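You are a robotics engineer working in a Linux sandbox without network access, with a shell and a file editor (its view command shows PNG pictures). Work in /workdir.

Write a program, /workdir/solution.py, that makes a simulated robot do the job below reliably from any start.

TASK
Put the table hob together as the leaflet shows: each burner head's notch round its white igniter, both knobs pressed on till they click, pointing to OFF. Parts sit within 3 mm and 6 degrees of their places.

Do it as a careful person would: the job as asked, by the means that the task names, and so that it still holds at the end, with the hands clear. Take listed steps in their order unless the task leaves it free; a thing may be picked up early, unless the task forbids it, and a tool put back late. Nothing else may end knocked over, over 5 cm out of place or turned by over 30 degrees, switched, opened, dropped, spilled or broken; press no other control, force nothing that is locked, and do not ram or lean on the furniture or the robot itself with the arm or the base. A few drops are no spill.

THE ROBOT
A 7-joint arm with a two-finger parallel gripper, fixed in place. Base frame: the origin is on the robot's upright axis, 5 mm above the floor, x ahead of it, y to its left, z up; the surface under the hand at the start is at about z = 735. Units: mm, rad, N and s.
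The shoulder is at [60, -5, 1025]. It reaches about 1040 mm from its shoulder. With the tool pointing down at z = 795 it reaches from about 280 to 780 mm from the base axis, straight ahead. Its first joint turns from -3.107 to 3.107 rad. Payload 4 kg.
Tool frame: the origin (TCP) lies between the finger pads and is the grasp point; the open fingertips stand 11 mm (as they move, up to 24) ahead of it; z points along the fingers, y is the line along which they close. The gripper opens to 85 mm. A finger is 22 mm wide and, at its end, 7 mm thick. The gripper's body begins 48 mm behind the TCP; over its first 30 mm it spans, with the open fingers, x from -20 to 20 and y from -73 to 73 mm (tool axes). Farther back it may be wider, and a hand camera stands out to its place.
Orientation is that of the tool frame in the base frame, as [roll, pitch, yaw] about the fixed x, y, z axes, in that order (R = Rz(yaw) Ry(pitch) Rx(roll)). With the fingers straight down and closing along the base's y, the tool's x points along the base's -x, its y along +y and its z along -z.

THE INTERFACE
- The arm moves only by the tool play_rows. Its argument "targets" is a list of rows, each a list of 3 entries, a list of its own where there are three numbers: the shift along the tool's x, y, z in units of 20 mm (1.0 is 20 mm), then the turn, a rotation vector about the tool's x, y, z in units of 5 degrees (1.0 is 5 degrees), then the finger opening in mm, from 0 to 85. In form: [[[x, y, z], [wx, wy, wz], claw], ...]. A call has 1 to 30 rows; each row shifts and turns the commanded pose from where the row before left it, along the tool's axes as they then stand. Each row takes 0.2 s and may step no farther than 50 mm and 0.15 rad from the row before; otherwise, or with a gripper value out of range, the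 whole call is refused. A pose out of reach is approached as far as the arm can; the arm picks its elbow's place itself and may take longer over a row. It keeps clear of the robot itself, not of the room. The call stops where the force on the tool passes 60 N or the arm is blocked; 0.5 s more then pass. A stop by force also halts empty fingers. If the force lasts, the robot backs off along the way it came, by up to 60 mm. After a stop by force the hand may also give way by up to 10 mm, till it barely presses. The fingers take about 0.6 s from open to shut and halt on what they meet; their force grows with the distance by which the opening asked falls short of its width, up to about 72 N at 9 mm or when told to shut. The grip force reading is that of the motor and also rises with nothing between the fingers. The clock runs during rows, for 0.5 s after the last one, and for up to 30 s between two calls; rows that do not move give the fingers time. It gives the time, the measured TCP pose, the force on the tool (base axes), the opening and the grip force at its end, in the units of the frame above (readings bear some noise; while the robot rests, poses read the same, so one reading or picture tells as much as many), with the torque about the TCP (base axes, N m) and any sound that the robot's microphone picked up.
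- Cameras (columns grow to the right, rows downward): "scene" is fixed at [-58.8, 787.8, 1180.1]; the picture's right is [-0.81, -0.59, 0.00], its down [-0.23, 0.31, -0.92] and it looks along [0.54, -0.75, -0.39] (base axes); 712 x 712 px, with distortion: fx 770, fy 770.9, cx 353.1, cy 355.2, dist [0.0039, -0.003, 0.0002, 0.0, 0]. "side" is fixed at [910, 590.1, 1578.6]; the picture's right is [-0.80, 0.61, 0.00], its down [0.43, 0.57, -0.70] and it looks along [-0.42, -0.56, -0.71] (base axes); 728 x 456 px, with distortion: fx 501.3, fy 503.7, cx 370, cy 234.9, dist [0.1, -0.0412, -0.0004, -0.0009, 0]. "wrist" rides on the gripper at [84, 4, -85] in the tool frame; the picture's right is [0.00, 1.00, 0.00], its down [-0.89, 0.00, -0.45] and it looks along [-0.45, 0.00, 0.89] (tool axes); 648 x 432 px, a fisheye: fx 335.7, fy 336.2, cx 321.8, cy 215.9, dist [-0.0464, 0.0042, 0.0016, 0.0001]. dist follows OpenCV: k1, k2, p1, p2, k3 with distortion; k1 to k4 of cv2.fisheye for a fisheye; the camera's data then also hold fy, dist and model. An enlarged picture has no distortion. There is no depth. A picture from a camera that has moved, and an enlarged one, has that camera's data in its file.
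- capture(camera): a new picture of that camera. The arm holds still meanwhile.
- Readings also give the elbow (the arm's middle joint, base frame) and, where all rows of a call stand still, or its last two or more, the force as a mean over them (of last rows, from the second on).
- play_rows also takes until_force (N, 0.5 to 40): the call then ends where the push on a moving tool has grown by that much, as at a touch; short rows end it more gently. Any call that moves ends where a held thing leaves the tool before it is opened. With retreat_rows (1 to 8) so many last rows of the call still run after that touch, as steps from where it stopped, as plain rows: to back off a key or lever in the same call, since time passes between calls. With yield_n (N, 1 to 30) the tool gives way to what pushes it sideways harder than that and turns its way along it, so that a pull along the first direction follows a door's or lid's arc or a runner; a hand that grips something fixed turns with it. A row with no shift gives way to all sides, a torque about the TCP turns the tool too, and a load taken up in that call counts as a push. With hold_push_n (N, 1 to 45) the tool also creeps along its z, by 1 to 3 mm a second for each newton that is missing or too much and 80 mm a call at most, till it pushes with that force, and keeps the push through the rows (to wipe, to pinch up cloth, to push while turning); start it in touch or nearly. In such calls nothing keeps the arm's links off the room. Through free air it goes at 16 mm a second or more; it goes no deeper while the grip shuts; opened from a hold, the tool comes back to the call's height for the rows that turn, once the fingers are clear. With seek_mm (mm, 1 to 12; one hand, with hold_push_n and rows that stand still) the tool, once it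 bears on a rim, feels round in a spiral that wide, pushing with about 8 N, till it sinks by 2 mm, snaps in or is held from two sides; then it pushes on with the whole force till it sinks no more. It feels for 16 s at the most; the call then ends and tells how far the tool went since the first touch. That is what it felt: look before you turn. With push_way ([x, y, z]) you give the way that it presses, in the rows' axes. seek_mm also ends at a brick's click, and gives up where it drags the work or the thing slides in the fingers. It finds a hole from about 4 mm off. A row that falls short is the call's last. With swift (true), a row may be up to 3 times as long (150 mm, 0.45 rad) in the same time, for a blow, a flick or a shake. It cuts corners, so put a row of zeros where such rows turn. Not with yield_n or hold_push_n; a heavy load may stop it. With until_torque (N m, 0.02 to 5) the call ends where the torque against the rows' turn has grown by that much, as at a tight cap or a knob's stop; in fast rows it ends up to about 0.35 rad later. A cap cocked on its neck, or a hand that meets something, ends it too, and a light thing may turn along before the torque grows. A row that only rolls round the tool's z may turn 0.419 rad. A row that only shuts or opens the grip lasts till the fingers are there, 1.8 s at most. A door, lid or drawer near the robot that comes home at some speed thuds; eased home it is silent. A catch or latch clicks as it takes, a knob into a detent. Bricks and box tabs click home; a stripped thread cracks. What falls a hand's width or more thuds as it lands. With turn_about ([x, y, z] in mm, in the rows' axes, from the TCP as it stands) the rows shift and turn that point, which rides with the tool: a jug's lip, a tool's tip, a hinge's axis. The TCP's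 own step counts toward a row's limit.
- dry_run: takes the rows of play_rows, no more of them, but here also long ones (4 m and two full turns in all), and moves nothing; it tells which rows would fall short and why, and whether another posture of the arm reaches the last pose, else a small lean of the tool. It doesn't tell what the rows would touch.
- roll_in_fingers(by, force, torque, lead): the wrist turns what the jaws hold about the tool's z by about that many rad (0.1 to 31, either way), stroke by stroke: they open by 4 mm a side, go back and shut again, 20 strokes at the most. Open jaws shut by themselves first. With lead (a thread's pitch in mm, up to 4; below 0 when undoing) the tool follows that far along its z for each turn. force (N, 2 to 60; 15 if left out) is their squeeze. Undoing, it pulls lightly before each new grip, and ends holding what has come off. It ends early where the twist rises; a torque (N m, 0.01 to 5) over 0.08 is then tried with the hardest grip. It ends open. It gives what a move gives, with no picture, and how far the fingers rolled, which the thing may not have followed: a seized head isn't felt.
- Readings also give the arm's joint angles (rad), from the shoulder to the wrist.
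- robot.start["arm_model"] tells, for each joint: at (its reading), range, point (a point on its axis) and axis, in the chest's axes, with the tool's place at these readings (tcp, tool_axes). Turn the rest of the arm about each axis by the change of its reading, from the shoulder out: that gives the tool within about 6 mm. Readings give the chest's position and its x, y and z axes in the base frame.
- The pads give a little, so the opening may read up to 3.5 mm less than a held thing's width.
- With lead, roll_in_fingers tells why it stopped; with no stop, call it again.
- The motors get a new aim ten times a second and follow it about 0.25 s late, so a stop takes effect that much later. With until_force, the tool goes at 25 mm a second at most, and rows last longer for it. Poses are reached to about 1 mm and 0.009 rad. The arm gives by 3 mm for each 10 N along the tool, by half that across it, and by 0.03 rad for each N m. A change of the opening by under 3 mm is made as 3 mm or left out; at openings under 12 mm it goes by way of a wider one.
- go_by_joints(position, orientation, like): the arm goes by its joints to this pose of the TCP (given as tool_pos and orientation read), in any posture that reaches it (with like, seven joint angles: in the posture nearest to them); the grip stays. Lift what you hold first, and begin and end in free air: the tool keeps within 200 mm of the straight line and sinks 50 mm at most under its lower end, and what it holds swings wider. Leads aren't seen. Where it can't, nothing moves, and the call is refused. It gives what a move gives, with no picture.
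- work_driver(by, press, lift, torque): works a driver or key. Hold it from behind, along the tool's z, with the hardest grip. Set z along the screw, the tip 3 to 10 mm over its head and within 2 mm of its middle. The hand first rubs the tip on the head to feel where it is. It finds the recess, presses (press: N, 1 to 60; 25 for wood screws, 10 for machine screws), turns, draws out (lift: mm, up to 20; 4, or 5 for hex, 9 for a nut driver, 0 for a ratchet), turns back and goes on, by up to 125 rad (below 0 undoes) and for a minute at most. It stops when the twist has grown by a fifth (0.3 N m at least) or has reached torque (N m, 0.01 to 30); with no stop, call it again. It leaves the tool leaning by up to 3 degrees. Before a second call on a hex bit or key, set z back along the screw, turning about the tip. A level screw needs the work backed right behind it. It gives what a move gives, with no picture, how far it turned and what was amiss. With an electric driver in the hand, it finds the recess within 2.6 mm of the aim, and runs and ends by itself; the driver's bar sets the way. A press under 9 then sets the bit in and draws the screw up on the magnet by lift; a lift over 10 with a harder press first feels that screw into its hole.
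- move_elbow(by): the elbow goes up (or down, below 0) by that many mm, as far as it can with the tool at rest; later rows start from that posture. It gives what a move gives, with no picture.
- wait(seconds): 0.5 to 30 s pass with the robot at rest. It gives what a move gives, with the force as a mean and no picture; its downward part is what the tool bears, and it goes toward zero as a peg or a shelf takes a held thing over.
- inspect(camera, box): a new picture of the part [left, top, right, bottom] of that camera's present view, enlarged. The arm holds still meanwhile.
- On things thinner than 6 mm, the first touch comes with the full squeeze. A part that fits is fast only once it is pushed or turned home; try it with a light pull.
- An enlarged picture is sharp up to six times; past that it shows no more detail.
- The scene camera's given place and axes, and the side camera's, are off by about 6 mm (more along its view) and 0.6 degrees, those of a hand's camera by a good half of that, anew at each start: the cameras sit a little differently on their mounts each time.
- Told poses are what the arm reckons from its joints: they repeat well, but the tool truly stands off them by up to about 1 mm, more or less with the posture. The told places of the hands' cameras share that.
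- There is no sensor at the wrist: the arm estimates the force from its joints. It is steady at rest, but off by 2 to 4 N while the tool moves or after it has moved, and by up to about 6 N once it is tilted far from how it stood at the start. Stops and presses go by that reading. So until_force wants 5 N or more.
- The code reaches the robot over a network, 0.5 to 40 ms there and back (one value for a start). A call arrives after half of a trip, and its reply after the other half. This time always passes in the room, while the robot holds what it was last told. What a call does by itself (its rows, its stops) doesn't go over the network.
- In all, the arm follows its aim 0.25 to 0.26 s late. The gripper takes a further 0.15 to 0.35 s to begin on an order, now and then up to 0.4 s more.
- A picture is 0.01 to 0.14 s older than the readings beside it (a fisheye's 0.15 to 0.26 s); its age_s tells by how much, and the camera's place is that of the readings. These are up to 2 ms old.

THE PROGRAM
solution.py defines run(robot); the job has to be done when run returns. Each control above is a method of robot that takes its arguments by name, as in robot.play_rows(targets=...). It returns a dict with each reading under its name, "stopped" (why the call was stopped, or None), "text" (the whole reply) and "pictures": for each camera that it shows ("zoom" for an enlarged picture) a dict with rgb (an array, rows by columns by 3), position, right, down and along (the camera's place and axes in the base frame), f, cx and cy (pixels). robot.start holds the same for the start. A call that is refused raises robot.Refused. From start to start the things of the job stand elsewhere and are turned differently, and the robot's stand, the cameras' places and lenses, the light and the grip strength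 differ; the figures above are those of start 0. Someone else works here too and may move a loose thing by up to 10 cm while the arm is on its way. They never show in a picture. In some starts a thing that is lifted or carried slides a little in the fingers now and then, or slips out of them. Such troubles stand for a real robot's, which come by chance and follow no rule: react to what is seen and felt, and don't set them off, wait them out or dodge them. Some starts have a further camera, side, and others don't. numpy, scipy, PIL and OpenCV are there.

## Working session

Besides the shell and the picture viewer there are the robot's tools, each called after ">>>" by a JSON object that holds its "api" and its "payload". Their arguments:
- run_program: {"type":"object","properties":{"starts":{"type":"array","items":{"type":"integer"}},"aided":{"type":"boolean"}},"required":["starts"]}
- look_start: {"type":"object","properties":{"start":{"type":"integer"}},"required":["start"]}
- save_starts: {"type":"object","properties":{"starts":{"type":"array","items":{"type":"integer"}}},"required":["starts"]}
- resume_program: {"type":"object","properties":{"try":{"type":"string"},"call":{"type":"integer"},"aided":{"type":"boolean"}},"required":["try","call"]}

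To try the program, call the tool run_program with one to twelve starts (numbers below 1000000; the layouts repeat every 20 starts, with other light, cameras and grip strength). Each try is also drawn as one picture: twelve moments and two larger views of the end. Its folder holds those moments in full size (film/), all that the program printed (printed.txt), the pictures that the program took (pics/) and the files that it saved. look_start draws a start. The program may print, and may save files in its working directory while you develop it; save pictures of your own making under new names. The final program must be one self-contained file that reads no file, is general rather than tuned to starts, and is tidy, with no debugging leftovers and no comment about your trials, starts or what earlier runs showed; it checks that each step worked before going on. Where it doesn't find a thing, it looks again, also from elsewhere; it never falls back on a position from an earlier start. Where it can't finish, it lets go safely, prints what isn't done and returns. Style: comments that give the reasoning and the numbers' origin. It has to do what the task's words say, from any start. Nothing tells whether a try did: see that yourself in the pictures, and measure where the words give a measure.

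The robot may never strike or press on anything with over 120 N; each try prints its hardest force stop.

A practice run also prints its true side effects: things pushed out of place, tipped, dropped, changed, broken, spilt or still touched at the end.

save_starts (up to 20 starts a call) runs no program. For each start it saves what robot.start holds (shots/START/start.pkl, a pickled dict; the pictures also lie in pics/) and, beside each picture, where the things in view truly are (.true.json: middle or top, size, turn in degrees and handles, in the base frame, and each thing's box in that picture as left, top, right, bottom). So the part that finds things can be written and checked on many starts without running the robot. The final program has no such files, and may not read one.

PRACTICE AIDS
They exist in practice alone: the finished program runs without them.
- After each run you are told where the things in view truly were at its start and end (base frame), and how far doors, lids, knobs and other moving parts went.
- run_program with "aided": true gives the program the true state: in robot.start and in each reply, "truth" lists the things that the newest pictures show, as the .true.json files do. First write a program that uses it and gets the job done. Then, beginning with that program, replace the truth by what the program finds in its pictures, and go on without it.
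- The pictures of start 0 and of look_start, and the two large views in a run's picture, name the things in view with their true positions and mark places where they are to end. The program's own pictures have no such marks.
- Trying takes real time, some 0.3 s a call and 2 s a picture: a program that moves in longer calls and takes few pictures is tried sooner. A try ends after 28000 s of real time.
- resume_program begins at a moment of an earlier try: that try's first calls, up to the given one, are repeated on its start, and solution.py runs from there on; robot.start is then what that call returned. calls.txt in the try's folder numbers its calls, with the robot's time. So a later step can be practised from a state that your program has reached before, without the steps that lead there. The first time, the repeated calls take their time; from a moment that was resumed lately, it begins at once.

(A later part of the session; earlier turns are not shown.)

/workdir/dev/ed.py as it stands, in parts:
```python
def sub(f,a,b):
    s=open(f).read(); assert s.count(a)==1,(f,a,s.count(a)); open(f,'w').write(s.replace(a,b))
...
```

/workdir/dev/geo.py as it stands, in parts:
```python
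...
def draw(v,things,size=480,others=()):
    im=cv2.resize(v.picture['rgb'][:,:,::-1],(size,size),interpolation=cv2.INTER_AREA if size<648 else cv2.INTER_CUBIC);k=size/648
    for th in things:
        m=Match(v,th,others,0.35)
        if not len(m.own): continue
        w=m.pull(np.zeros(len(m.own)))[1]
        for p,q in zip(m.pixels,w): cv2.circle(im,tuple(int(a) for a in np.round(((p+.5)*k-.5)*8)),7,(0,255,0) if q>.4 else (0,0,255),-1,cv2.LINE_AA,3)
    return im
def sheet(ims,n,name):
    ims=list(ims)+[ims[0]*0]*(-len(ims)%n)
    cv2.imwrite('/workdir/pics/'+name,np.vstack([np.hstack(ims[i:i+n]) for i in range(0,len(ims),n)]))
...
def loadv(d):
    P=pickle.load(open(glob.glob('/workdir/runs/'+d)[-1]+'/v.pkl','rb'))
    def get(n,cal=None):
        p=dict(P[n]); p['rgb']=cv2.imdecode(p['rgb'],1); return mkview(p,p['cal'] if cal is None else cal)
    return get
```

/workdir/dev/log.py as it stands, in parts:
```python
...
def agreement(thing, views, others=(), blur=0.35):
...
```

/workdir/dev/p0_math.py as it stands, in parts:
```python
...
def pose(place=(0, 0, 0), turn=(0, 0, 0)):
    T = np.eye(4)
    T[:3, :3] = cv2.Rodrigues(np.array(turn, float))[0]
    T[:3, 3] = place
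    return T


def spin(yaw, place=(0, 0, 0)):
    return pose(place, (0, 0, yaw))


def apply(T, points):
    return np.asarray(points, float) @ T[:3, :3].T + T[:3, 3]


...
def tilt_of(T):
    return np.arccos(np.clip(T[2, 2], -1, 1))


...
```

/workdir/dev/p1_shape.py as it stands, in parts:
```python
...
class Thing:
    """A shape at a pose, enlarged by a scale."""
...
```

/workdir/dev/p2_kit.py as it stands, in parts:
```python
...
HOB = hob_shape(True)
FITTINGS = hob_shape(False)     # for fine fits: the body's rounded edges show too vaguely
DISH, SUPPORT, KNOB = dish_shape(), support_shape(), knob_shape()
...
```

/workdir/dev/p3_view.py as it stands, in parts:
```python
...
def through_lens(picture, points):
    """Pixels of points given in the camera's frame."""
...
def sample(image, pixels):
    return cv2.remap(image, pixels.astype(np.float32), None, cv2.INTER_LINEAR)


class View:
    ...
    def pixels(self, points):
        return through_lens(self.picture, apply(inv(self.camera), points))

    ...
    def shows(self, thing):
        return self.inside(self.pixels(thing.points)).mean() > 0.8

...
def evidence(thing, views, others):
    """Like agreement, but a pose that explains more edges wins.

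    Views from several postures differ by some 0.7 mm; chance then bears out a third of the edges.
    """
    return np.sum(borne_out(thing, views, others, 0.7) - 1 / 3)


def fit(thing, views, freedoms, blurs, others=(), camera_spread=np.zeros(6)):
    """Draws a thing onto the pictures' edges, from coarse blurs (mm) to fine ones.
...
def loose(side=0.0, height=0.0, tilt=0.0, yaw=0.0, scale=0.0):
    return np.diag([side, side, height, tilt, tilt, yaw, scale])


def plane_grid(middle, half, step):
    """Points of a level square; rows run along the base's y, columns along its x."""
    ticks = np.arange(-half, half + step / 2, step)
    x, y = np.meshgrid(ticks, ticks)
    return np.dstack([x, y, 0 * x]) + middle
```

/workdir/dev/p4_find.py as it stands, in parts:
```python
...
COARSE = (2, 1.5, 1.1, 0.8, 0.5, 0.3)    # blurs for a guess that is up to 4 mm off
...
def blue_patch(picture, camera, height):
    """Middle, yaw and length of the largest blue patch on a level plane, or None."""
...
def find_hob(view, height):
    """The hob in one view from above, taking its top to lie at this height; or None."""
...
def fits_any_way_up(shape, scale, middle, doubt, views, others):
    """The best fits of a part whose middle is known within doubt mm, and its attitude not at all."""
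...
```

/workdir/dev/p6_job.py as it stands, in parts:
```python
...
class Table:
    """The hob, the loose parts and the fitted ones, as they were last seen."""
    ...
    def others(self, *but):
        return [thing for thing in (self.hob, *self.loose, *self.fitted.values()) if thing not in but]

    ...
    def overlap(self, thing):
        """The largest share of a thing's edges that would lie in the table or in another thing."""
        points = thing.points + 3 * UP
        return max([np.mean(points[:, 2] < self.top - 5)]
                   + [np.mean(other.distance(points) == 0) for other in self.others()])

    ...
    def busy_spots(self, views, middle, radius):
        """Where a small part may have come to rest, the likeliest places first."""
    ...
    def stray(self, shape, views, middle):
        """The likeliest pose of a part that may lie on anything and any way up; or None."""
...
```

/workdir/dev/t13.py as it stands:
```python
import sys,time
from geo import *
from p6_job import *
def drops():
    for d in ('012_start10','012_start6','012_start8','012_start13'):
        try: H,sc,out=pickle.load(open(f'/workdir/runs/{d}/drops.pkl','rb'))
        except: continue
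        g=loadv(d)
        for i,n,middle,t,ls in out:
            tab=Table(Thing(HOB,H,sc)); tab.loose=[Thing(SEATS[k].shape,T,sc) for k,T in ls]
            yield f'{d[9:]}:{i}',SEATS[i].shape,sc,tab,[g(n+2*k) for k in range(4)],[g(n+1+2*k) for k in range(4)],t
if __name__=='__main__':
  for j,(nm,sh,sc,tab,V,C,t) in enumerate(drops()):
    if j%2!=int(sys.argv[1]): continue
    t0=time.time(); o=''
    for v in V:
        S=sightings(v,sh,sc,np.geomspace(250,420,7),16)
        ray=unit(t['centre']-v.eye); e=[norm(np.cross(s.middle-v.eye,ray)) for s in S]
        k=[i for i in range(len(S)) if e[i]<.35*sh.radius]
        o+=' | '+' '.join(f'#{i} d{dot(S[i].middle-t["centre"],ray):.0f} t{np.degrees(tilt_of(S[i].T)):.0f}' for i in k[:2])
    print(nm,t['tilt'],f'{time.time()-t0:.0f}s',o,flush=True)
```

```bash
cd /workdir/dev; cat geo.py t15.py; cat p4_find.py p3_view.py
```

```text
"""dev: fit arbitrary parameters (dimensions included)"""
from p3_view import *
import pickle
np.set_printoptions(suppress=True,precision=2,linewidth=200)
def mkview(p,cal=np.eye(4)):
    v=View(p,camera_pose(p)@cal,Thing(hand_shape(p['width']),p['tool'])); v.told=camera_pose(p); return v
class FShape(Shape):
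    memo=None
    def count(s,l):
        i=FShape.i; FShape.i+=1
        if i>=len(FShape.memo): FShape.memo.append(Shape.count(s,l))
        return FShape.memo[i]
def allpts(th,eye):
    place,tangent,a,b,r=np.split(th.shape.edges,[3,6,9,12],axis=1)
    out=unit(np.cross(tangent,unit(th.to_own(eye)-place))); out*=np.sign(dot(out,a+b))[:,None]
    return place+r*out
def gfit(model,P,sig,blurs):
    """model(P)-> list of (view,camera,thing)"""
    FShape.memo=[]
    def M(P): FShape.i=0; return model(P)
    keys=[k for k in P if sig.get(k,0)>0]; P=dict(P); P0=dict(P); S=np.array([sig[k] for k in keys])
    for blur in blurs:
        L=M(P); ms=[];idx=[]
        for v,c,th in L:
            v.camera=c; m=Match(v,th,(),blur); ms.append(m)
            A=allpts(th,v.eye); d={tuple(np.round(a,6)):i for i,a in enumerate(A)}
            idx.append([d[tuple(np.round(a,6))] for a in m.own])
        J=[np.zeros((len(m.own),len(keys))) for m in ms]
        for j,k in enumerate(keys):
            Q=dict(P);Q[k]+=1e-3*S[j]
            for i,(v,c,th) in enumerate(M(Q)):
                if len(idx[i]): J[i][:,j]=dot(through_lens(v.picture,apply(inv(c),th.to_base(allpts(th,v.eye)[idx[i]])))-ms[i].pixels,ms[i].normals).clip(-1,1)/1e-3
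        x=np.zeros(len(keys)); x0=np.array([P[k]-P0[k] for k in keys])/S
        for it in range(10):
            A=np.eye(len(keys));b=-x0
            for m,j in zip(ms,J):
                if not len(m.own): continue
                t,w=m.pull(j@x); w=w/(m.blur*1.5)**2; A=A+j.T@(j*w[:,None]); b=b+j.T@(w*t)
            x=np.linalg.solve(A,b)
        for j,k in enumerate(keys): P[k]+=x[j]*S[j]
    L=M(P)
    for v,c,th in L: v.camera=c
    return P,L
def draw(v,things,size=480,others=()):
    im=cv2.resize(v.picture['rgb'][:,:,::-1],(size,size),interpolation=cv2.INTER_AREA if size<648 else cv2.INTER_CUBIC);k=size/648
    for th in things:
        m=Match(v,th,others,0.35)
        if not len(m.own): continue
        w=m.pull(np.zeros(len(m.own)))[1]
        for p,q in zip(m.pixels,w): cv2.circle(im,tuple(int(a) for a in np.round(((p+.5)*k-.5)*8)),7,(0,255,0) if q>.4 else (0,0,255),-1,cv2.LINE_AA,3)
    return im
def sheet(ims,n,name):
    ims=list(ims)+[ims[0]*0]*(-len(ims)%n)
    cv2.imwrite('/workdir/pics/'+name,np.vstack([np.hstack(ims[i:i+n]) for i in range(0,len(ims),n)]))
def P6(P,n): return pose([P[n+a] for a in 'xyz'],[P[n+a] for a in 'uvw'])
def add6(P,sig,n,t,r):
    for a in 'xyz': P[n+a]=0.;sig[n+a]=t
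    for a in 'uvw': P[n+a]=0.;sig[n+a]=r
import glob
def load(d):
    o=pickle.load(open(d+'/views.pkl','rb'))
    for k,p in o.items():
        if isinstance(p,dict) and 'rgb' in p and p['rgb'].ndim<3: p['rgb']=cv2.imdecode(p['rgb'],1)
    return o
def loadv(d):
    P=pickle.load(open(glob.glob('/workdir/runs/'+d)[-1]+'/v.pkl','rb'))
    def get(n,cal=None):
        p=dict(P[n]); p['rgb']=cv2.imdecode(p['rgb'],1); return mkview(p,p['cal'] if cal is None else cal)
    return get
from t13 import *
from scipy.ndimage import maximum_filter
def busy(view,rpx,fa):
    xx,xy,yy,_=np.moveaxis(view.tensor,-1,0)
    ways=(np.dstack([xx+yy,xx-yy,2*xy])/(xx+yy+fa*view.faint**2)[...,None]).astype(np.float32)
    ways*=ways[...,:1]
    b=cv2.GaussianBlur(ways,(0,0),rpx*.6)
    return b[...,0]-np.hypot(b[...,1],b[...,2])
def tumbled():
    for nm,sh,sc,tab,V,C,t in drops():
        if sh.radius>40: continue
        if nm=='13:5':
            # triangulate by hand
            px=np.array([[222,209],[197,182],[224,197],[217,216]])*648/400; A=0;b=0
            for v,p in zip(V,px):
                d=unit(v.camera[:3,:3]@np.append((p-(v.picture['cx'],v.picture['cy']))/v.picture['f'],1)); P=np.eye(3)-np.outer(d,d); A=A+P; b=b+P@v.eye
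            t=dict(centre=np.linalg.solve(A,b),tilt=170)
        yield nm,sh,sc,tab,V,C,t
def common(V):
    A=0;b=0
    for v in V:
        d=v.camera[:3,2]; P=np.eye(3)-np.outer(d,d); A=A+P; b=b+P@v.eye
    return np.linalg.solve(A,b)
if __name__=='__main__':
  for nm,sh,sc,tab,V,C,t in tumbled():
    m=common(V); r=sh.radius*sc; o=''
    G=np.array([plane_grid(np.append(m[:2],tab.top+z),220,4.) for z in np.arange(5,130,6)])
    P=G.reshape(-1,3); gap=np.min([P[:,2]-tab.top-4]+[x.distance(P) for x in tab.others()],0).reshape(G.shape[:3])
    near=np.min([norm(P-x.middle,axis=1)/x.radius for x in tab.loose if x.radius<40]+[P[:,0]*0+9],0).reshape(G.shape[:3])
    ok=(gap>0)&(gap<r+8)&(near>1)
    for fa in (4,12,36):
        S=[];W=[]
        for v in V:
            p=v.pixels(G.reshape(-1,G.shape[2],3)); S.append(np.sqrt(np.maximum(sample(busy(v,r*v.picture['f']/330,fa),p),0))); W.append(v.inside(p))
        S=np.array(S);W=np.array(W); s=((S*W).sum(0)/np.maximum(W.sum(0),3)).reshape(G.shape[:3])*ok
        top=s.max(0); pk=np.argwhere((top==maximum_filter(top,7))&(top>0)); pk=sorted(pk,key=lambda q:-top[tuple(q)])
        pl=np.array([G[s[:,a,b].argmax(),a,b] for a,b in pk]); e=norm(pl-t['centre'],axis=1); k=e.argmin()
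        o+=f' | #{k} {(pl[k]-t["centre"]).round()}'
    print(nm,t['tilt'],o)
from p3_view import *
#<<<


# ---------------------------------------------------------------------------
# Finding things
# ---------------------------------------------------------------------------

COARSE = (2, 1.5, 1.1, 0.8, 0.5, 0.3)    # blurs for a guess that is up to 4 mm off
FINE = (1.1, 0.8, 0.5, 0.3, 0.2)         # and for one that is up to 2 mm off


def blue_patch(picture, camera, height):
    """Middle, yaw and length of the largest blue patch on a level plane, or None."""
    step = 4.0
    grid = plane_grid((300, 0, height), 800, step)
    seen = apply(inv(camera), grid)
    rgb = sample(cv2.GaussianBlur(picture["rgb"], (0, 0), 1.5), through_lens(picture, seen))
    red, _, blue = np.moveaxis(rgb.astype(float), -1, 0)
    blueness = (blue - red) / (blue + red + 30) * (unit(seen)[..., 2] > 0.4)
    # The boards may look bluish too, but never half as much as the hob's enamel.
    mask = (blueness > max(0.13, 0.55 * cv2.blur(blueness, (15, 15)).max())).astype(np.uint8)
    mask = cv2.morphologyEx(mask, cv2.MORPH_OPEN, np.ones((5, 5), np.uint8))
    outlines = cv2.findContours(mask, cv2.RETR_EXTERNAL, cv2.CHAIN_APPROX_SIMPLE)[0]
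    outline = max(outlines, key=cv2.contourArea, default=None)
    if outline is None or cv2.contourArea(outline) * step ** 2 < 0.2 * 360 * 220:
        return None
    middle, sides, degrees = cv2.minAreaRect(outline)
    yaw = np.radians(degrees + 90 * (sides[0] < sides[1]))
    return grid[0, 0] + step * np.append(middle, 0), yaw, step * (max(sides) + 1)


def find_hob(view, height):
    """The hob in one view from above, taking its top to lie at this height; or None."""
    patch = blue_patch(view.picture, view.camera, height)
    if patch is None:
        return None
    middle, yaw, length = patch
    # The burners lie 28 mm behind the top's middle. Glare may shorten the patch.
    guesses = [Thing(HOB, spin(yaw + flip, middle) @ pose((0, 28 * scale, 0)), scale)
               for flip in (0, np.pi) for scale in (np.clip(length / 360, 0.85, 1.15), 1.0)]
    fits = [fit(guess, [view], loose(20, 0, 0, 0.1, 0.06), (12, 8, 5, 3, 2, 1, 0.5)) for guess in guesses]
    return max(fits, key=lambda hob: agreement(hob, [view]))


def calibrate(hob, views):
    """Fits the hob and the camera's true seat together to views from several sides.

    The seat is told to be off by some 3 mm and 0.3 degrees (0.006 rad).
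    """
    levels = [Thing(HOB, raised(hob.T, by), hob.scale * (1 - by / (views[0].eye[2] - hob.place[2])))
              for by in range(-30, 31, 6)]
    hob = max(levels, key=lambda level: agreement(level, views, blur=4))
    for shape, blurs in ((HOB, (6, 4, 3, 2, 1.4)), (FITTINGS, (1.4, 1, 0.7, 0.5, 0.3, 0.2))):
        hob = fit(Thing(shape, hob.T, hob.scale), views, loose(5, 10, 0.003, 0.02, 0.03), blurs,
                  camera_spread=np.repeat([3.5, 0.006], 3))
    return Thing(HOB, hob.T, hob.scale)


def ring_scores(view, grid, radius):
    """For each point of a level 1 mm grid: how well a circle round it shows."""
    pixels = view.pixels(grid)
    flat = sample(view.tone, pixels)
    flat -= cv2.GaussianBlur(flat, (0, 0), 2.0)     # soft shadows and shading drop out
    gx, gy = (cv2.Scharr(flat, cv2.CV_32F, i, 1 - i) / 32 for i in (1, 0))
    xx, xy, yy = dot(gx, gx), dot(gx, gy), dot(gy, gy)
    weight = view.inside(pixels) / (xx + yy + 9 * view.faint ** 2)
    x, y, _ = np.moveaxis(plane_grid((0, 0, 0), int(radius) + 4, 1.0), -1, 0)
    ring = np.exp(-0.5 * ((np.hypot(x, y) - radius) / (0.6 + 0.012 * radius)) ** 2)
    # Directions enter by their double angle, so that light-on-dark equals dark-on-light.
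    angle = 2 * np.arctan2(y, x)
    return sum(cv2.filter2D(field * weight, -1, ring * wave / ring.sum(), borderType=cv2.BORDER_CONSTANT)
               for field, wave in ((xx - yy, np.cos(angle)), (2 * xy, np.sin(angle))))


def best_of(things, views, others, blur=0.35):
    return max(things, key=lambda thing: agreement(thing, views, others, blur))


def turned_to_fit(thing, views, others):
    """The thing, turned about its axis to where its notch, mark or arms show best."""
    steps = round(thing.shape.period / 0.16)
    yaws = 0.08 * np.arange(-steps, steps + 1)
    return best_of([thing.at(thing.T @ spin(yaw)) for yaw in yaws], views, others, 0.7)


def refine(thing, views, others, blurs=FINE):
    return fit(thing, views, loose(3, 3, 0.1, 0.05 * bool(thing.shape.period)), blurs, others)


def settle(thing, views, others):
    """Fits a part that lies within some 3 mm of a guess, turned any way, maybe leaning."""
    thing = fit(thing, views, loose(2, 1), (1.5, 0.8), others)
    return refine(turned_to_fit(thing, views, others), views, others, COARSE)


def candidates(view, shape, scale, middle, half, others, count):
    """The likeliest poses of a part that stands near middle, up to 5 mm higher or lower."""
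    grid = plane_grid(middle, half, 1.0)
    score = sum(ring_scores(view, grid + UP * z * scale, r * scale) for r, z in shape.rings)
    peaks = score == cv2.dilate(score, np.ones((7, 7)))
    guesses = [Thing(shape, pose(place + (view.eye - place) * rise / (view.eye - place)[2]), scale)
               for place in grid[peaks][np.argsort(-score[peaks])[:30]] for rise in (-BOARD / 2, BOARD / 2)]
    guesses = sorted(filter(view.shows, guesses), key=lambda guess: -agreement(guess, [view], others, 1.2))
    return [settle(guess, [view], others) for guess in guesses[:count]]


def examine(thing, views, others):
    """A thorough fit: from the leans that one side on a board gives, then from all round."""
    lean = min(BOARD / (1.3 * thing.shape.radius), 0.26)
    ways = [spin(yaw)[:3, 0] for yaw in np.arange(8) * np.pi / 4]
    pivot = UP * np.mean([z for _, z in thing.shape.rings])
    guesses = [thing.at(pose(thing.to_base(pivot), lean * way) @ pose(-pivot * thing.scale))
               for way in [0 * UP] + ways]
    fits = [settle(guess, views, others) for guess in guesses] + [refine(thing, views, others)]
    thing = best_of(fits, views, others)
    fits = [refine(thing.at(pose(4 * way) @ thing.T), views, others, COARSE) for way in ways + [UP, -UP]]
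    return refine(best_of([thing] + fits, views, others), views, others)


def busyness(views, grid, radius):
    """For each point of a grid: how clearly the views show edges of all directions round it.

    A straight edge scores nothing, so this picks out small things whichever way up they lie.
    """
    total = count = 0
    for view in views:
        xx, xy, yy, _ = np.moveaxis(view.tensor, -1, 0)
        ways = np.dstack([xx + yy, xx - yy, 2 * xy]) / (xx + yy + 4 * view.faint ** 2)[..., None]
        blur = 0.6 * radius * view.picture["f"] / norm(grid.mean((0, 1)) - view.eye)
        pixels = view.pixels(grid)
        mean = sample(cv2.GaussianBlur(ways * ways[..., :1], (0, 0), blur), pixels)
        total += view.inside(pixels) * np.sqrt(np.abs(mean[..., 0] - norm(mean[..., 1:], axis=-1)))
        count += view.inside(pixels)
    return total / np.maximum(count, 3)


def fits_any_way_up(shape, scale, middle, doubt, views, others):
    """The best fits of a part whose middle is known within doubt mm, and its attitude not at all."""
    # An icosahedron's 60 turns leave no attitude over 45 degrees from one; the skew spreads the axes.
    turns = Rotation.create_group("I") * Rotation.from_rotvec((0.2, 0.15, 0))
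    guesses = [Thing(shape, pose(middle, turn) @ pose(-UP * shape.height * scale / 2), scale)
               for turn in turns.as_rotvec()]
    freedoms = loose(doubt, doubt, 0.3, 0.3 * bool(shape.period))
    fits = [fit(guess, views, freedoms, np.geomspace(doubt / 2, 1, 6), others) for guess in guesses]
    best = []
    for thing in sorted(fits, key=lambda thing: -evidence(thing, views, others)):
        if all(norm(thing.to_base(20 * UP) - other.to_base(20 * UP)) > 3 for other in best):
            best.append(thing)
    return [settle(thing, views, others) for thing in best[:3]]
from p2_kit import *
#<<<


# ---------------------------------------------------------------------------
# Pictures, and fitting shapes to their edges
# ---------------------------------------------------------------------------

def camera_pose(picture):
    T = pose(picture["position"])
    axes = np.array([picture["right"], picture["down"], picture["along"]]).T
    T[:3, :3] = Rotation.from_matrix(axes).as_matrix()
    return T


def through_lens(picture, points):
    """Pixels of points given in the camera's frame."""
    x, y, z = np.moveaxis(points, -1, 0)
    if picture.get("model") == "fisheye":
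        r = np.maximum(np.hypot(x, y), 1e-9)
        angle = np.arctan2(r, z)
        gain = angle * np.polyval([*picture["dist"][3::-1], 1], angle ** 2) / r
    else:
        # The fixed cameras only give a first bearing, so their slight distortion is left out.
        gain = 1 / np.maximum(z, 1e-3)
    return np.stack([picture["f"] * x * gain + picture["cx"],
                     picture.get("fy", picture["f"]) * y * gain + picture["cy"]], axis=-1)


def sample(image, pixels):
    return cv2.remap(image, pixels.astype(np.float32), None, cv2.INTER_LINEAR)


class View:
    """A wrist picture with its camera's pose, the hand in it and its edge strengths."""

    def __init__(self, picture, camera, hand):
        self.picture, self.camera, self.hand = picture, camera, hand
        # The root evens out the contrast of edges in shade and in sunlight.
        self.tone = cv2.GaussianBlur(np.sqrt(picture["rgb"].astype(np.float32) + 8), (0, 0), 1.0)
        gx = cv2.Scharr(self.tone, cv2.CV_32F, 1, 0) / 32
        gy = cv2.Scharr(self.tone, cv2.CV_32F, 0, 1) / 32
        self.tensor = np.dstack([dot(gx, gx), dot(gx, gy), dot(gy, gy), self.tone.mean(2)])
        # An edge counts half when it is this strong: well over the camera's grain.
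        self.faint = 0.06 + 2.0 * np.sqrt(np.median(self.tensor[..., 0] + self.tensor[..., 2]))

    @property
    def eye(self):
        return self.camera[:3, 3]

    def pixels(self, points):
        return through_lens(self.picture, apply(inv(self.camera), points))

    def inside(self, pixels):
        height, width = self.tone.shape[:2]
        return np.all((pixels > 3) & (pixels < (width - 4, height - 4)), axis=-1)

    def shows(self, thing):
        return self.inside(self.pixels(thing.points)).mean() > 0.8

    def edges_of(self, thing, others=()):
        """The thing's visible edge samples: own places, pixels, outward normals, is outline."""
        own, out, outline = thing.shape.seen_from(thing.to_own(self.eye))
        points = thing.to_base(own)
        pixels = self.pixels(points)
        tangent = np.cross(unit(points - self.eye), out @ thing.T[:3, :3].T)
        along = unit(self.pixels(points + 0.2 * tangent) - pixels)
        keep = self.inside(pixels)
        if thing.shape is not OPEN_PADS:
            keep &= ~self.hand.hides(points, self.eye, 1.0)
        for other in others:
            keep &= ~other.hides(points, self.eye, -0.35)
        return own[keep], pixels[keep], along[keep, ::-1] * [1, -1], outline[keep]

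    def edges_near(self, pixels, normals, dark_inside, reach):
        """Offsets and weights (0 to 1) of the picture's edges along each normal."""
        steps = np.arange(-reach - 1, reach + 2.0)
        g = sample(self.tensor, pixels[:, None] + steps[:, None] * normals[:, None])
        nx, ny = normals[:, :1], normals[:, 1:]
        across = np.maximum(g[..., 0] * nx * nx + 2 * g[..., 1] * nx * ny + g[..., 2] * ny * ny, 0)
        slope = np.sqrt(across)
        before, here, after = slope[:, :-2], slope[:, 1:-1], slope[:, 2:]
        peak = (here > before) & (here >= after)
        shift = peak * 0.5 * (after - before) / np.maximum(2 * here - before - after, 1e-6)
        # An edge that runs over 22 degrees off the expected way counts for nothing.
        power = np.maximum(across - 6 * (g[..., 0] + g[..., 2] - across), 0)[:, 1:-1]
        # Only a glint can make a black thing lighter than its ground.
        reverse = dark_inside[:, None] & (g[:, 2:, 3] < g[:, :-2, 3])
        return steps[1:-1] + shift, peak * (1 - 0.75 * reverse) * power / (power + self.faint ** 2)


class Match:
    """The picture edges of one view that lie near a thing's expected edges."""

    def __init__(self, view, thing, others, blur):
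        self.view, self.thing = view, thing
        self.own, self.pixels, self.normals, outline = view.edges_of(thing, others)
        if len(self.own):
            depth = apply(inv(view.camera), thing.to_base(self.own))[:, 2].mean()
            self.per_mm = view.picture["f"] / max(depth, 40)
            self.blur = max(blur * self.per_mm, 0.9)
            self.offsets, self.weights = view.edges_near(
                self.pixels, self.normals, outline & thing.shape.black, np.ceil(3 * self.blur))

    def moved(self, by):
        """How far each sample moves along its normal as thing (0:7) and camera (7:13) change."""
        thing = self.thing if self.thing.shape is OPEN_PADS else self.thing.changed(by)
        points = apply(inv(self.view.camera @ pose(by[7:10], by[10:])), thing.to_base(self.own))
        return dot(through_lens(self.view.picture, points) - self.pixels, self.normals)

    def pull(self, moved):
        """For each sample: the offset of the edges that draw it, and how strongly (0 to 1)."""
        w = self.weights * np.exp(-0.5 * ((self.offsets - moved[:, None]) / self.blur) ** 2)
        return dot(w * w, self.offsets) / (dot(w, w) + 1e-12), w.max(1)


def matches_of(thing, views, others, blur):
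    found = [Match(view, thing, others, blur) for view in views]
    return [match for match in found if len(match.own)]


def borne_out(thing, views, others, blur):
    """For each visible edge sample: how clearly (0 to 1) its picture has an edge there."""
    matches = matches_of(thing, views, others, blur)
    return np.concatenate([[]] + [match.pull(np.zeros(len(match.own)))[1] for match in matches])


def agreement(thing, views, others=(), blur=0.35):
    """The share (0 to 1) of the thing's visible edges that the pictures bear out."""
    samples = borne_out(thing, views, others, blur)
    return samples.sum() / max(len(samples), 40)


def evidence(thing, views, others):
    """Like agreement, but a pose that explains more edges wins.

    Views from several postures differ by some 0.7 mm; chance then bears out a third of the edges.
    """
    return np.sum(borne_out(thing, views, others, 0.7) - 1 / 3)


def fit(thing, views, freedoms, blurs, others=(), camera_spread=np.zeros(6)):
    """Draws a thing onto the pictures' edges, from coarse blurs (mm) to fine ones.

    Each row of freedoms is a way in which it may be off (see Thing.changed), as long as is
    likely. camera_spread frees the camera's seat too: the open pads then count as well, since
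    they tie the camera to the fingers, and the views are corrected.
    """
    basis = block_diag(freedoms, np.diag(camera_spread))
    basis = basis[basis.any(axis=1)]
    total = np.zeros(len(basis))
    for blur in blurs:
        matches = matches_of(thing, views, others, blur)
        if camera_spread.any():
            for view in views:
                matches += matches_of(Thing(OPEN_PADS, view.hand.T), [view], (), blur)
        slopes = [np.column_stack([m.moved(1e-3 * by) for by in basis]) * 1e3 for m in matches]
        x = np.zeros(len(basis))
        for _ in range(8):
            A, b = np.eye(len(basis)), -total
            for match, J in zip(matches, slopes):
                target, w = match.pull(J @ x)
                # Neighbouring samples err alike, so each is trusted less than its blur says.
                w = w / (2 * match.blur) ** 2
                A, b = A + J.T @ (J * w[:, None]), b + J.T @ (w * target)
            x = np.linalg.solve(A, b)
        total, step = total + x, x @ basis
        thing = thing.changed(step)
        for view in views:
            view.camera = view.camera @ pose(step[7:10], step[10:])
    return thing


def loose(side=0.0, height=0.0, tilt=0.0, yaw=0.0, scale=0.0):
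    return np.diag([side, side, height, tilt, tilt, yaw, scale])


def plane_grid(middle, half, step):
    """Points of a level square; rows run along the base's y, columns along its x."""
    ticks = np.arange(-half, half + step / 2, step)
    x, y = np.meshgrid(ticks, ticks)
    return np.dstack([x, y, 0 * x]) + middle
```

```bash
cd /workdir/dev; export OMP_NUM_THREADS=1 OPENBLAS_NUM_THREADS=1; cat > t20.py <<'E'
from geo import *
g=loadv('016_start11'); ims=[]
for n in range(255,261):
    v=g(n); im=draw(v,[]); p=v.pixels(np.array([759.,-244,754]))*480/648
    cv2.circle(im,tuple(p.astype(int).tolist()),30,(0,0,255),1); ims.append(im); print(n,v.eye,v.picture['rgb'].shape)
sheet(ims,3,'o.jpg')
E
python3 t20.py; cat t13.py
```

```text
255 [ 660.19 -231.01 1092.65] (648, 648, 3)
256 [ 689.77 -268.46 1098.43] (648, 648, 3)
257 [ 751.97 -267.29 1100.93] (648, 648, 3)
258 [ 689.27 -194.43 1093.47] (648, 648, 3)
259 [ 717.41  -48.64 1037.1 ] (648, 648, 3)
260 [ 729.46 -102.13 1036.98] (648, 648, 3)
import sys,time
from geo import *
from p6_job import *
def drops():
    for d in ('012_start10','012_start6','012_start8','012_start13'):
        try: H,sc,out=pickle.load(open(f'/workdir/runs/{d}/drops.pkl','rb'))
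        except: continue
        g=loadv(d)
        for i,n,middle,t,ls in out:
            tab=Table(Thing(HOB,H,sc)); tab.loose=[Thing(SEATS[k].shape,T,sc) for k,T in ls]
            yield f'{d[9:]}:{i}',SEATS[i].shape,sc,tab,[g(n+2*k) for k in range(4)],[g(n+1+2*k) for k in range(4)],t
if __name__=='__main__':
  for j,(nm,sh,sc,tab,V,C,t) in enumerate(drops()):
    if j%2!=int(sys.argv[1]): continue
    t0=time.time(); o=''
    for v in V:
        S=sightings(v,sh,sc,np.geomspace(250,420,7),16)
        ray=unit(t['centre']-v.eye); e=[norm(np.cross(s.middle-v.eye,ray)) for s in S]
        k=[i for i in range(len(S)) if e[i]<.35*sh.radius]
        o+=' | '+' '.join(f'#{i} d{dot(S[i].middle-t["centre"],ray):.0f} t{np.degrees(tilt_of(S[i].T)):.0f}' for i in k[:2])
    print(nm,t['tilt'],f'{time.time()-t0:.0f}s',o,flush=True)
```

View /workdir/pics/o.jpg

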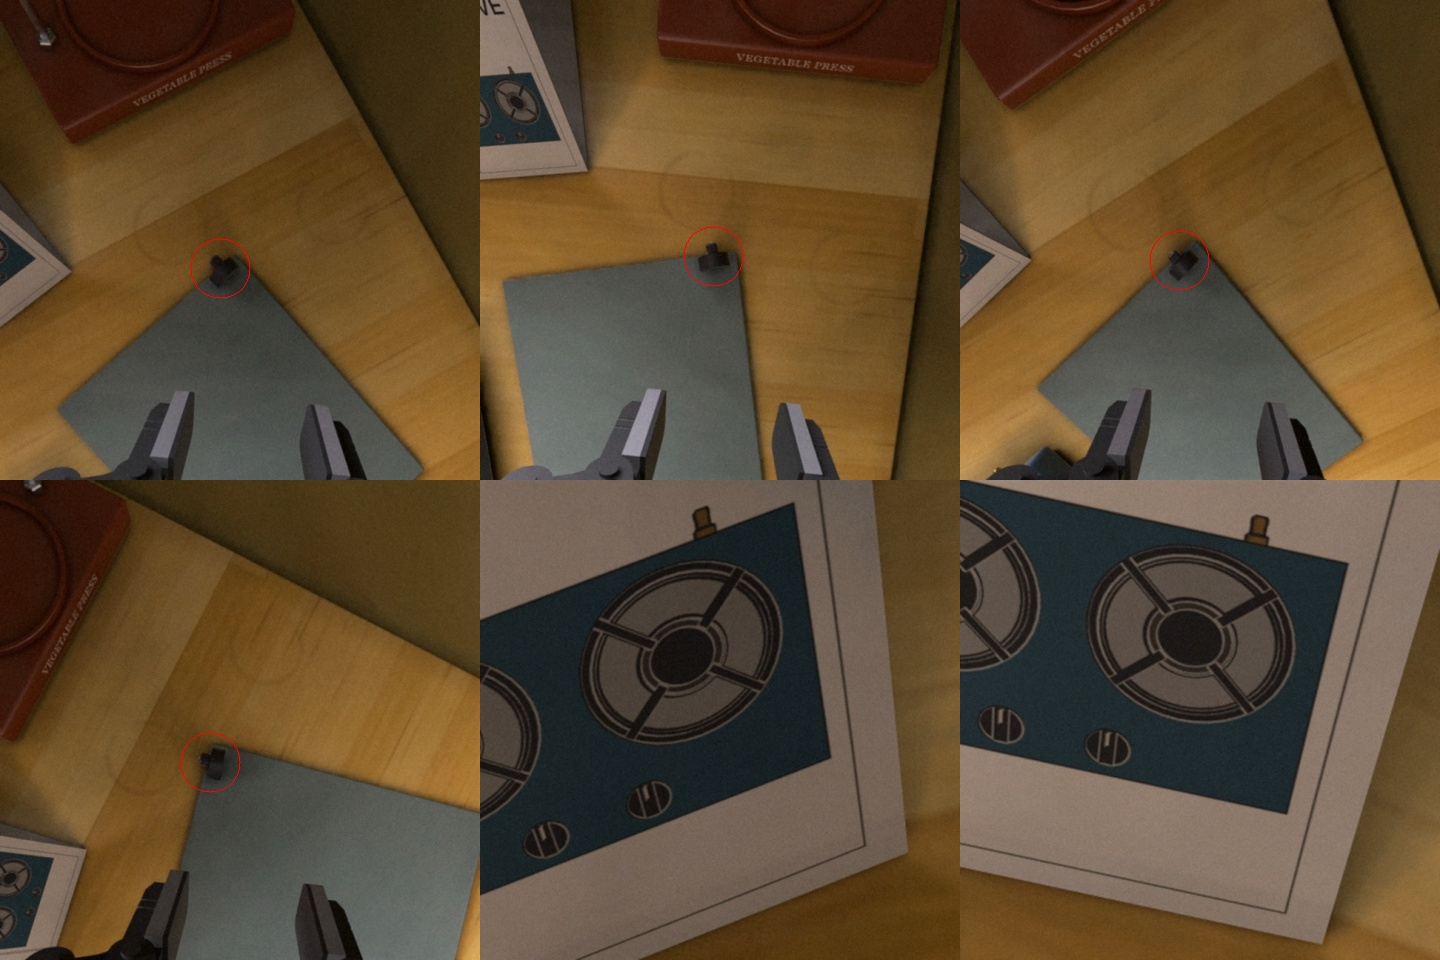

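```bash
cd /workdir/dev; export OMP_NUM_THREADS=1 OPENBLAS_NUM_THREADS=1; grep -m2 'follow_hob' ../runs/016_start11/log.txt; grep -m3 'plan w' ../runs/016_start11/log.txt; cat > t21.py <<'E'
import time
from geo import *
from p6_job import *
g=loadv('016_start11'); v=g(246); hob=find_hob(v,785.); hob=fit(Thing(FITTINGS,hob.T,hob.scale),[v],loose(3,0,0,.02,.02),COARSE); hob=Thing(HOB,hob.T,hob.scale); print(hob.middle,hob.scale)
tab=Table(hob); V=[g(n) for n in range(255,259)]; m=np.array([732.9,-259.2,tab.top+40]); print(tab.top)
S=tab.busy_spots(V,m,17*hob.scale)[:8]; print(S)
for s in S[:3]:
    t0=time.time()
    for p in fits_any_way_up(KNOB,hob.scale,s,12,V,tab.others()): print(p.middle,np.degrees(tilt_of(p.T)).round(),round(agreement(p,V),2),round(evidence(p,V,[]),1),tab.overlap(p))
    print(time.time()-t0)
p=tab.stray(KNOB,V,m); print(p.middle,agreement(p,V),evidence(p,V,[]),[v.shows(p) for v in V])
E
python3 t21.py
```

```text
  see[follow_hob] ov3 v29 a=0.44 table hob [455.6  86.  796. ] y-64 t0.1 | err [14.6  7.  27. ] y-64.0 t0
  see[follow_hob] ov9 v44 a=0.64 table hob [456.6  87.2 796. ] y-64 t0.1 | err [15.6  8.2 27. ] y-64.0 t0
  plan w5 pitch 0 roll -0.2 0.2 strain 0.0 0.0 crowd 0.0 6.0
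  plan w5 pitch 0 roll 0.5 -0.1 strain 0.0 0.0 crowd 0.0 6.0
  plan w5 pitch 0 roll 0.3 0.0 strain 0.0 0.0 crowd 0.0 6.0Traceback (most recent call last):
  File "/workdir/dev/t21.py", line 4, in <module>
    g=loadv('016_start11'); v=g(246); hob=find_hob(v,785.); hob=fit(Thing(FITTINGS,hob.T,hob.scale),[v],loose(3,0,0,.02,.02),COARSE); hob=Thing(HOB,hob.T,hob.scale); print(hob.middle,hob.scale)
                                                                                   ^^^^^
AttributeError: 'NoneType' object has no attribute 'T'
```

```bash
cd /workdir/dev; export OMP_NUM_THREADS=1 OPENBLAS_NUM_THREADS=1; cat > t22.py <<'E'
from geo import *
from p6_job import *
g=loadv('016_start11'); ims=[]
for n in (0,246,245):
    v=g(n); ims.append(draw(v,[])); print(blue_patch(v.picture,v.camera,785.))
    rgb=cv2.GaussianBlur(v.picture['rgb'],(0,0),3).astype(float); b=(rgb[...,2]-rgb[...,0])/(rgb[...,2]+rgb[...,0]+30); print(np.percentile(b,[50,80,90,95,99]))
sheet(ims,3,'o.jpg')
E
python3 t22.py
```

```text
(array([431.1 ,  71.08, 785.  ]), np.float64(2.027641305194678), 324.28271484375)
[-0.03  0.06  0.18  0.32  0.36]
None
[-0.12  0.02  0.21  0.29  0.33]
None
[0.01 0.03 0.04 0.05 0.07]
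```

View /workdir/pics/o.jpg

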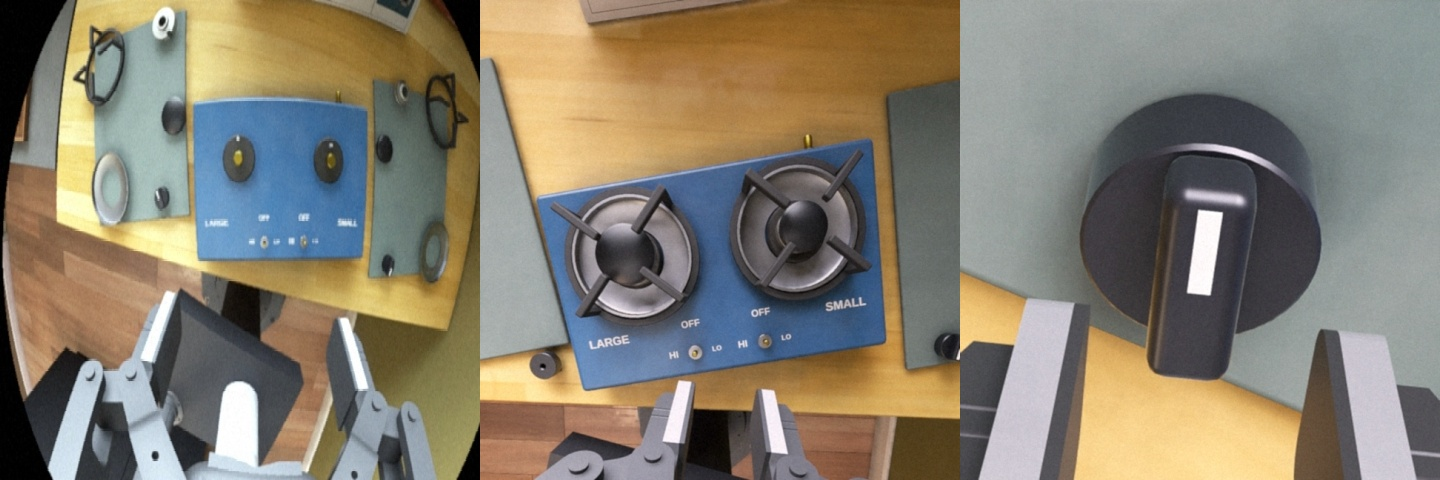

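```bash
cd /workdir/dev; export OMP_NUM_THREADS=1 OPENBLAS_NUM_THREADS=1; cat > t22.py <<'E'
from geo import *
from p6_job import *
import re
ims=[]
for d in sorted(glob.glob('/workdir/runs/01[56]_start*')):
    L=[l for l in open(d+'/log.txt') if 'see[follow_hob' in l][-1]
    n=int(re.search(r' v(\d+) ',L)[1]); c=np.array(re.search(r'hob \[(.*?)\]',L)[1].split(),float)
    if '016_start11' in d: n=246
    v=loadv(d.split('/')[-1])(n); z=c[2]-11
    step=4.;grid = plane_grid((c[0], c[1], z), 240, step); seen = apply(inv(v.camera), grid)
    rgb = sample(cv2.GaussianBlur(v.picture["rgb"], (0, 0), 1.5), through_lens(v.picture, seen))
    red, _, blue = np.moveaxis(rgb.astype(float), -1, 0); b=(blue - red) / (blue + red + 30)
    m=(b>max(0.13, 0.55 * cv2.blur(b, (15, 15)).max())).astype(np.uint8)
    h=find_hob(v,z)
    print(d[-12:],None if h is None else (h.middle-c,h.scale),cv2.blur(b,(15,15)).max())
    ims+=[cv2.resize(rgb[:,:,::-1],(240,240)),cv2.resize(np.dstack([m*255,cv2.morphologyEx(m, cv2.MORPH_OPEN, np.ones((5, 5), np.uint8))*255,m*0]),(240,240))]
sheet(ims,6,'o.jpg')
E
python3 t22.py; grep -h 'hob moved' ../runs/0*/log.txt | python3 -c "
import sys,re,numpy as np
A=[np.array(l[l.index('[')+1:l.index(']')].split(),float) for l in sys.stdin if 'True' in l]; print(len(A),np.abs(A).max(0))"; grep -c 'moved False' ../runs/0*/log.txt | grep -v ':0'
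```

```text
s/015_start1 None 0.30056414880219845
/015_start17 None 0.2464847276609741
/015_start19 None 0.2330037639086361
s/015_start2 None 0.32197281648616793
/015_start38 None 0.2578035987285027
s/015_start7 None 0.25568969000581343
/016_start10 None 0.22780408404476146
/016_start11 None 0.295726209057448
/016_start12 None 0.35508737509146765
/016_start13 None 0.33387454723290616
/016_start17 (array([ 0.02,  0.04, -0.08]), np.float64(0.9496344727466061)) 0.267012446888344
s/016_start6 None 0.2547612013500468
429 [2.3 3.8 1.3 0.  0.  0.7]
../runs/016_start17/log.txt:24
```

View /workdir/pics/o.jpg

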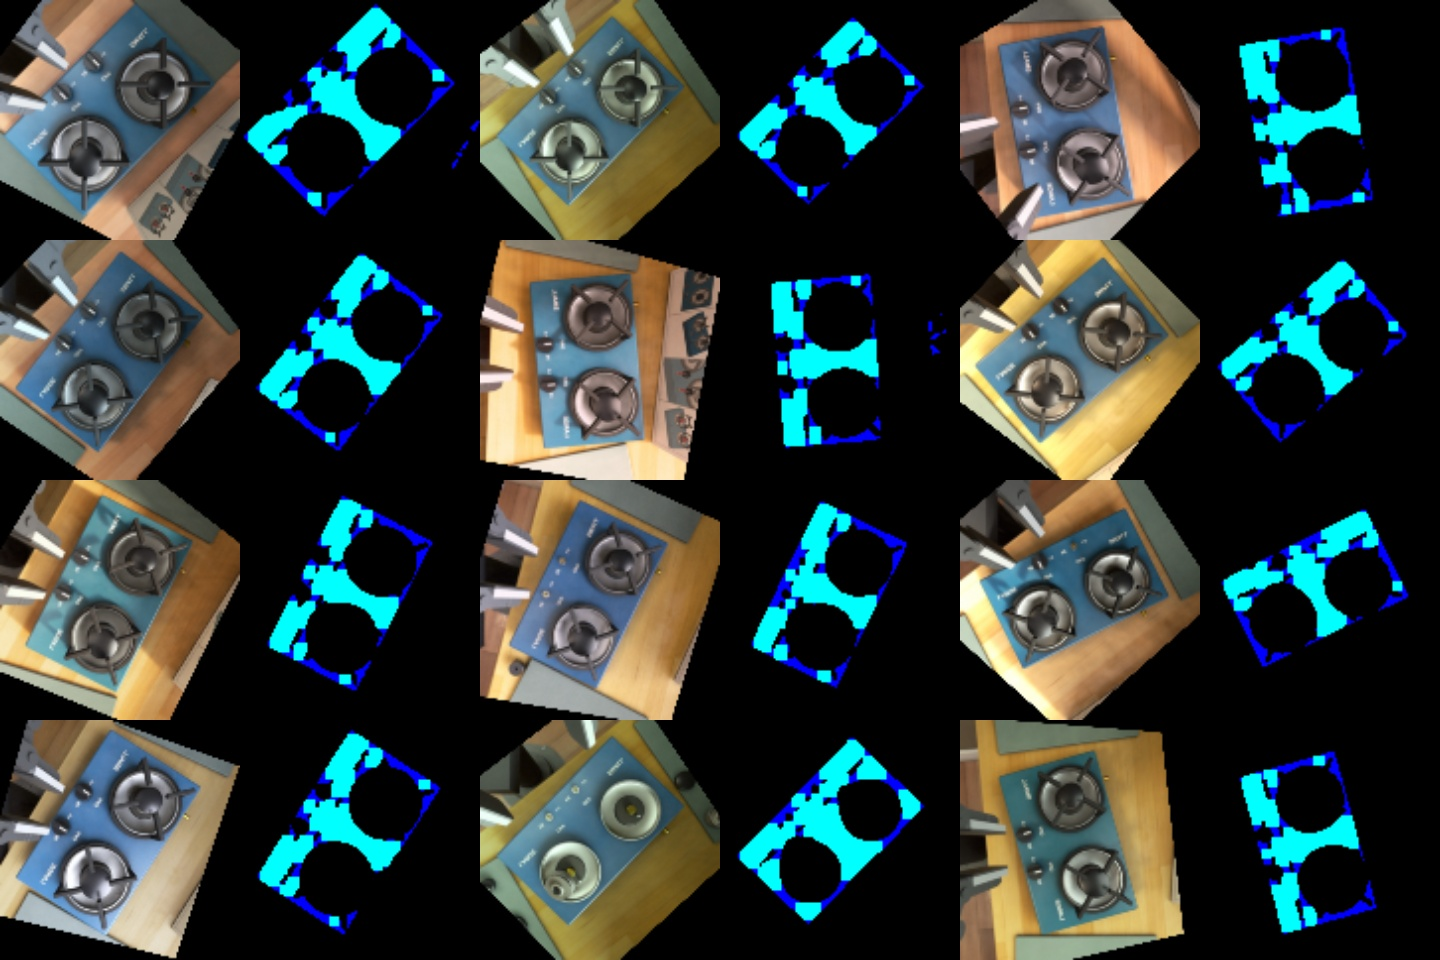

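```bash
cd /workdir/dev; export OMP_NUM_THREADS=1 OPENBLAS_NUM_THREADS=1; cat ed.py; cat > e1.py <<'E'
from ed import *
f='p4_find.py'
sub(f,'''def blue_patch(picture, camera, height):
    """Middle, yaw and length of the largest blue patch on a level plane, or None."""
    step = 4.0
''','''def blue_patch(picture, camera, height, narrowest=20):
    """Middle, yaw and length of the largest blue patch on a level plane, or None."""
    step = 4
''')
sub(f,'np.ones((5, 5), np.uint8))','np.ones((narrowest // step,) * 2, np.uint8))')
s=open(f).read()
a=s.index('    patch = blue_patch(view.picture, view.camera, height)'); b=s.index('def calibrate')
s=s[:a]+'''    # Wide patches keep out bluish glints; but round fitted parts only narrow strips are left.
    patches = [blue_patch(view.picture, view.camera, height, narrowest) for narrowest in (20, 4)]
    # The burners lie 28 mm behind the top's middle. Glare may shorten the patch.
    guesses = [Thing(HOB, spin(yaw + flip, middle) @ pose((0, 28 * scale, 0)), scale)
               for middle, yaw, length in filter(None, patches)
               for flip in (0, np.pi) for scale in (np.clip(length / 360, 0.85, 1.15), 1.0)]
    fits = [fit(guess, [view], loose(20, 0, 0, 0.1, 0.06), (12, 8, 5, 3, 2, 1, 0.5)) for guess in guesses]
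    return max(fits, key=lambda hob: agreement(hob, [view]), default=None)


'''+s[b:]
open(f,'w').write(s)
E
python3 e1.py; python3 t22.py; python3 t21.py
```

```text
def sub(f,a,b):
    s=open(f).read(); assert s.count(a)==1,(f,a,s.count(a)); open(f,'w').write(s.replace(a,b))
def between(f,a,b,new):
    s=open(f).read(); i=s.index(a); j=s.index(b,i) if b else len(s); open(f,'w').write(s[:i]+new+s[j:])
s/015_start1 (array([-0.36, -0.04,  1.27]), np.float64(1.0669703027382207)) 0.30056414880219845
/015_start17 (array([-0.04,  0.23, -0.07]), np.float64(0.9500056866463333)) 0.2464847276609741
/015_start19 (array([0.11, 0.05, 0.56]), np.float64(1.0048412823600241)) 0.2330037639086361
s/015_start2 (array([ 0.37, -0.05,  0.35]), np.float64(0.9867831972968057)) 0.32197281648616793
/015_start38 (array([4.56, 3.19, 0.54]), np.float64(1.0036592270205373)) 0.2578035987285027
s/015_start7 (array([0.55, 4.66, 0.59]), np.float64(1.007715636366265)) 0.25568969000581343
/016_start10 (array([ 1.4 , -1.01,  0.13]), np.float64(0.96802179233184)) 0.22780408404476146
/016_start11 (array([ 0.06,  0.04, -0.38]), np.float64(0.9235391552669646)) 0.295726209057448
/016_start12 (array([ 0.15,  0.32, -0.33]), np.float64(0.9278864528211709)) 0.35508737509146765
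/016_start13 (array([-0.06, -0.03,  0.58]), np.float64(1.0067048823174103)) 0.33387454723290616
/016_start17 (array([ 0.02,  0.04, -0.08]), np.float64(0.9496340654959026)) 0.267012446888344
s/016_start6 (array([ 1.45, -1.71, -0.25]), np.float64(0.9344475974453471)) 0.2547612013500468
[455.33  86.19 795.54] 0.9169500107717384
731.8168993752391
[[ 820.9   -39.2   754.82]
 [ 952.9  -247.2   754.82]
 [ 760.9  -247.2   754.82]
 [ 796.9   -91.2   748.82]
 [ 932.9  -127.2   754.82]
 [ 660.9   -51.2   736.82]
 [ 576.9  -123.2   754.82]
 [ 588.9   -71.2   748.82]]
[810.32 -55.01 771.44] 114.0 0.48 70.5 0.0
[810.59 -62.04 784.36] 96.0 0.5 76.4 0.0
[810.99 -61.53 783.35] 94.0 0.52 91.7 0.0
5.366183757781982
[ 961.36 -233.95  750.61] 49.0 0.35 12.5 0.0
[ 956.43 -241.99  756.71] 50.0 0.35 15.4 0.0
[ 959.05 -234.36  746.45] 112.0 0.25 -37.8 0.0
5.4835662841796875
[ 758.18 -243.82  753.46] 87.0 0.37 24.0 0.0
[ 750.15 -248.43  752.58] 96.0 0.25 -49.7 0.0
[ 756.26 -245.23  751.03] 48.0 0.28 -28.0 0.0
5.603584051132202
[810.99 -61.53 783.35] 0.515934545973466 91.66524310753051 [np.False_, np.True_, np.False_, np.True_]
```

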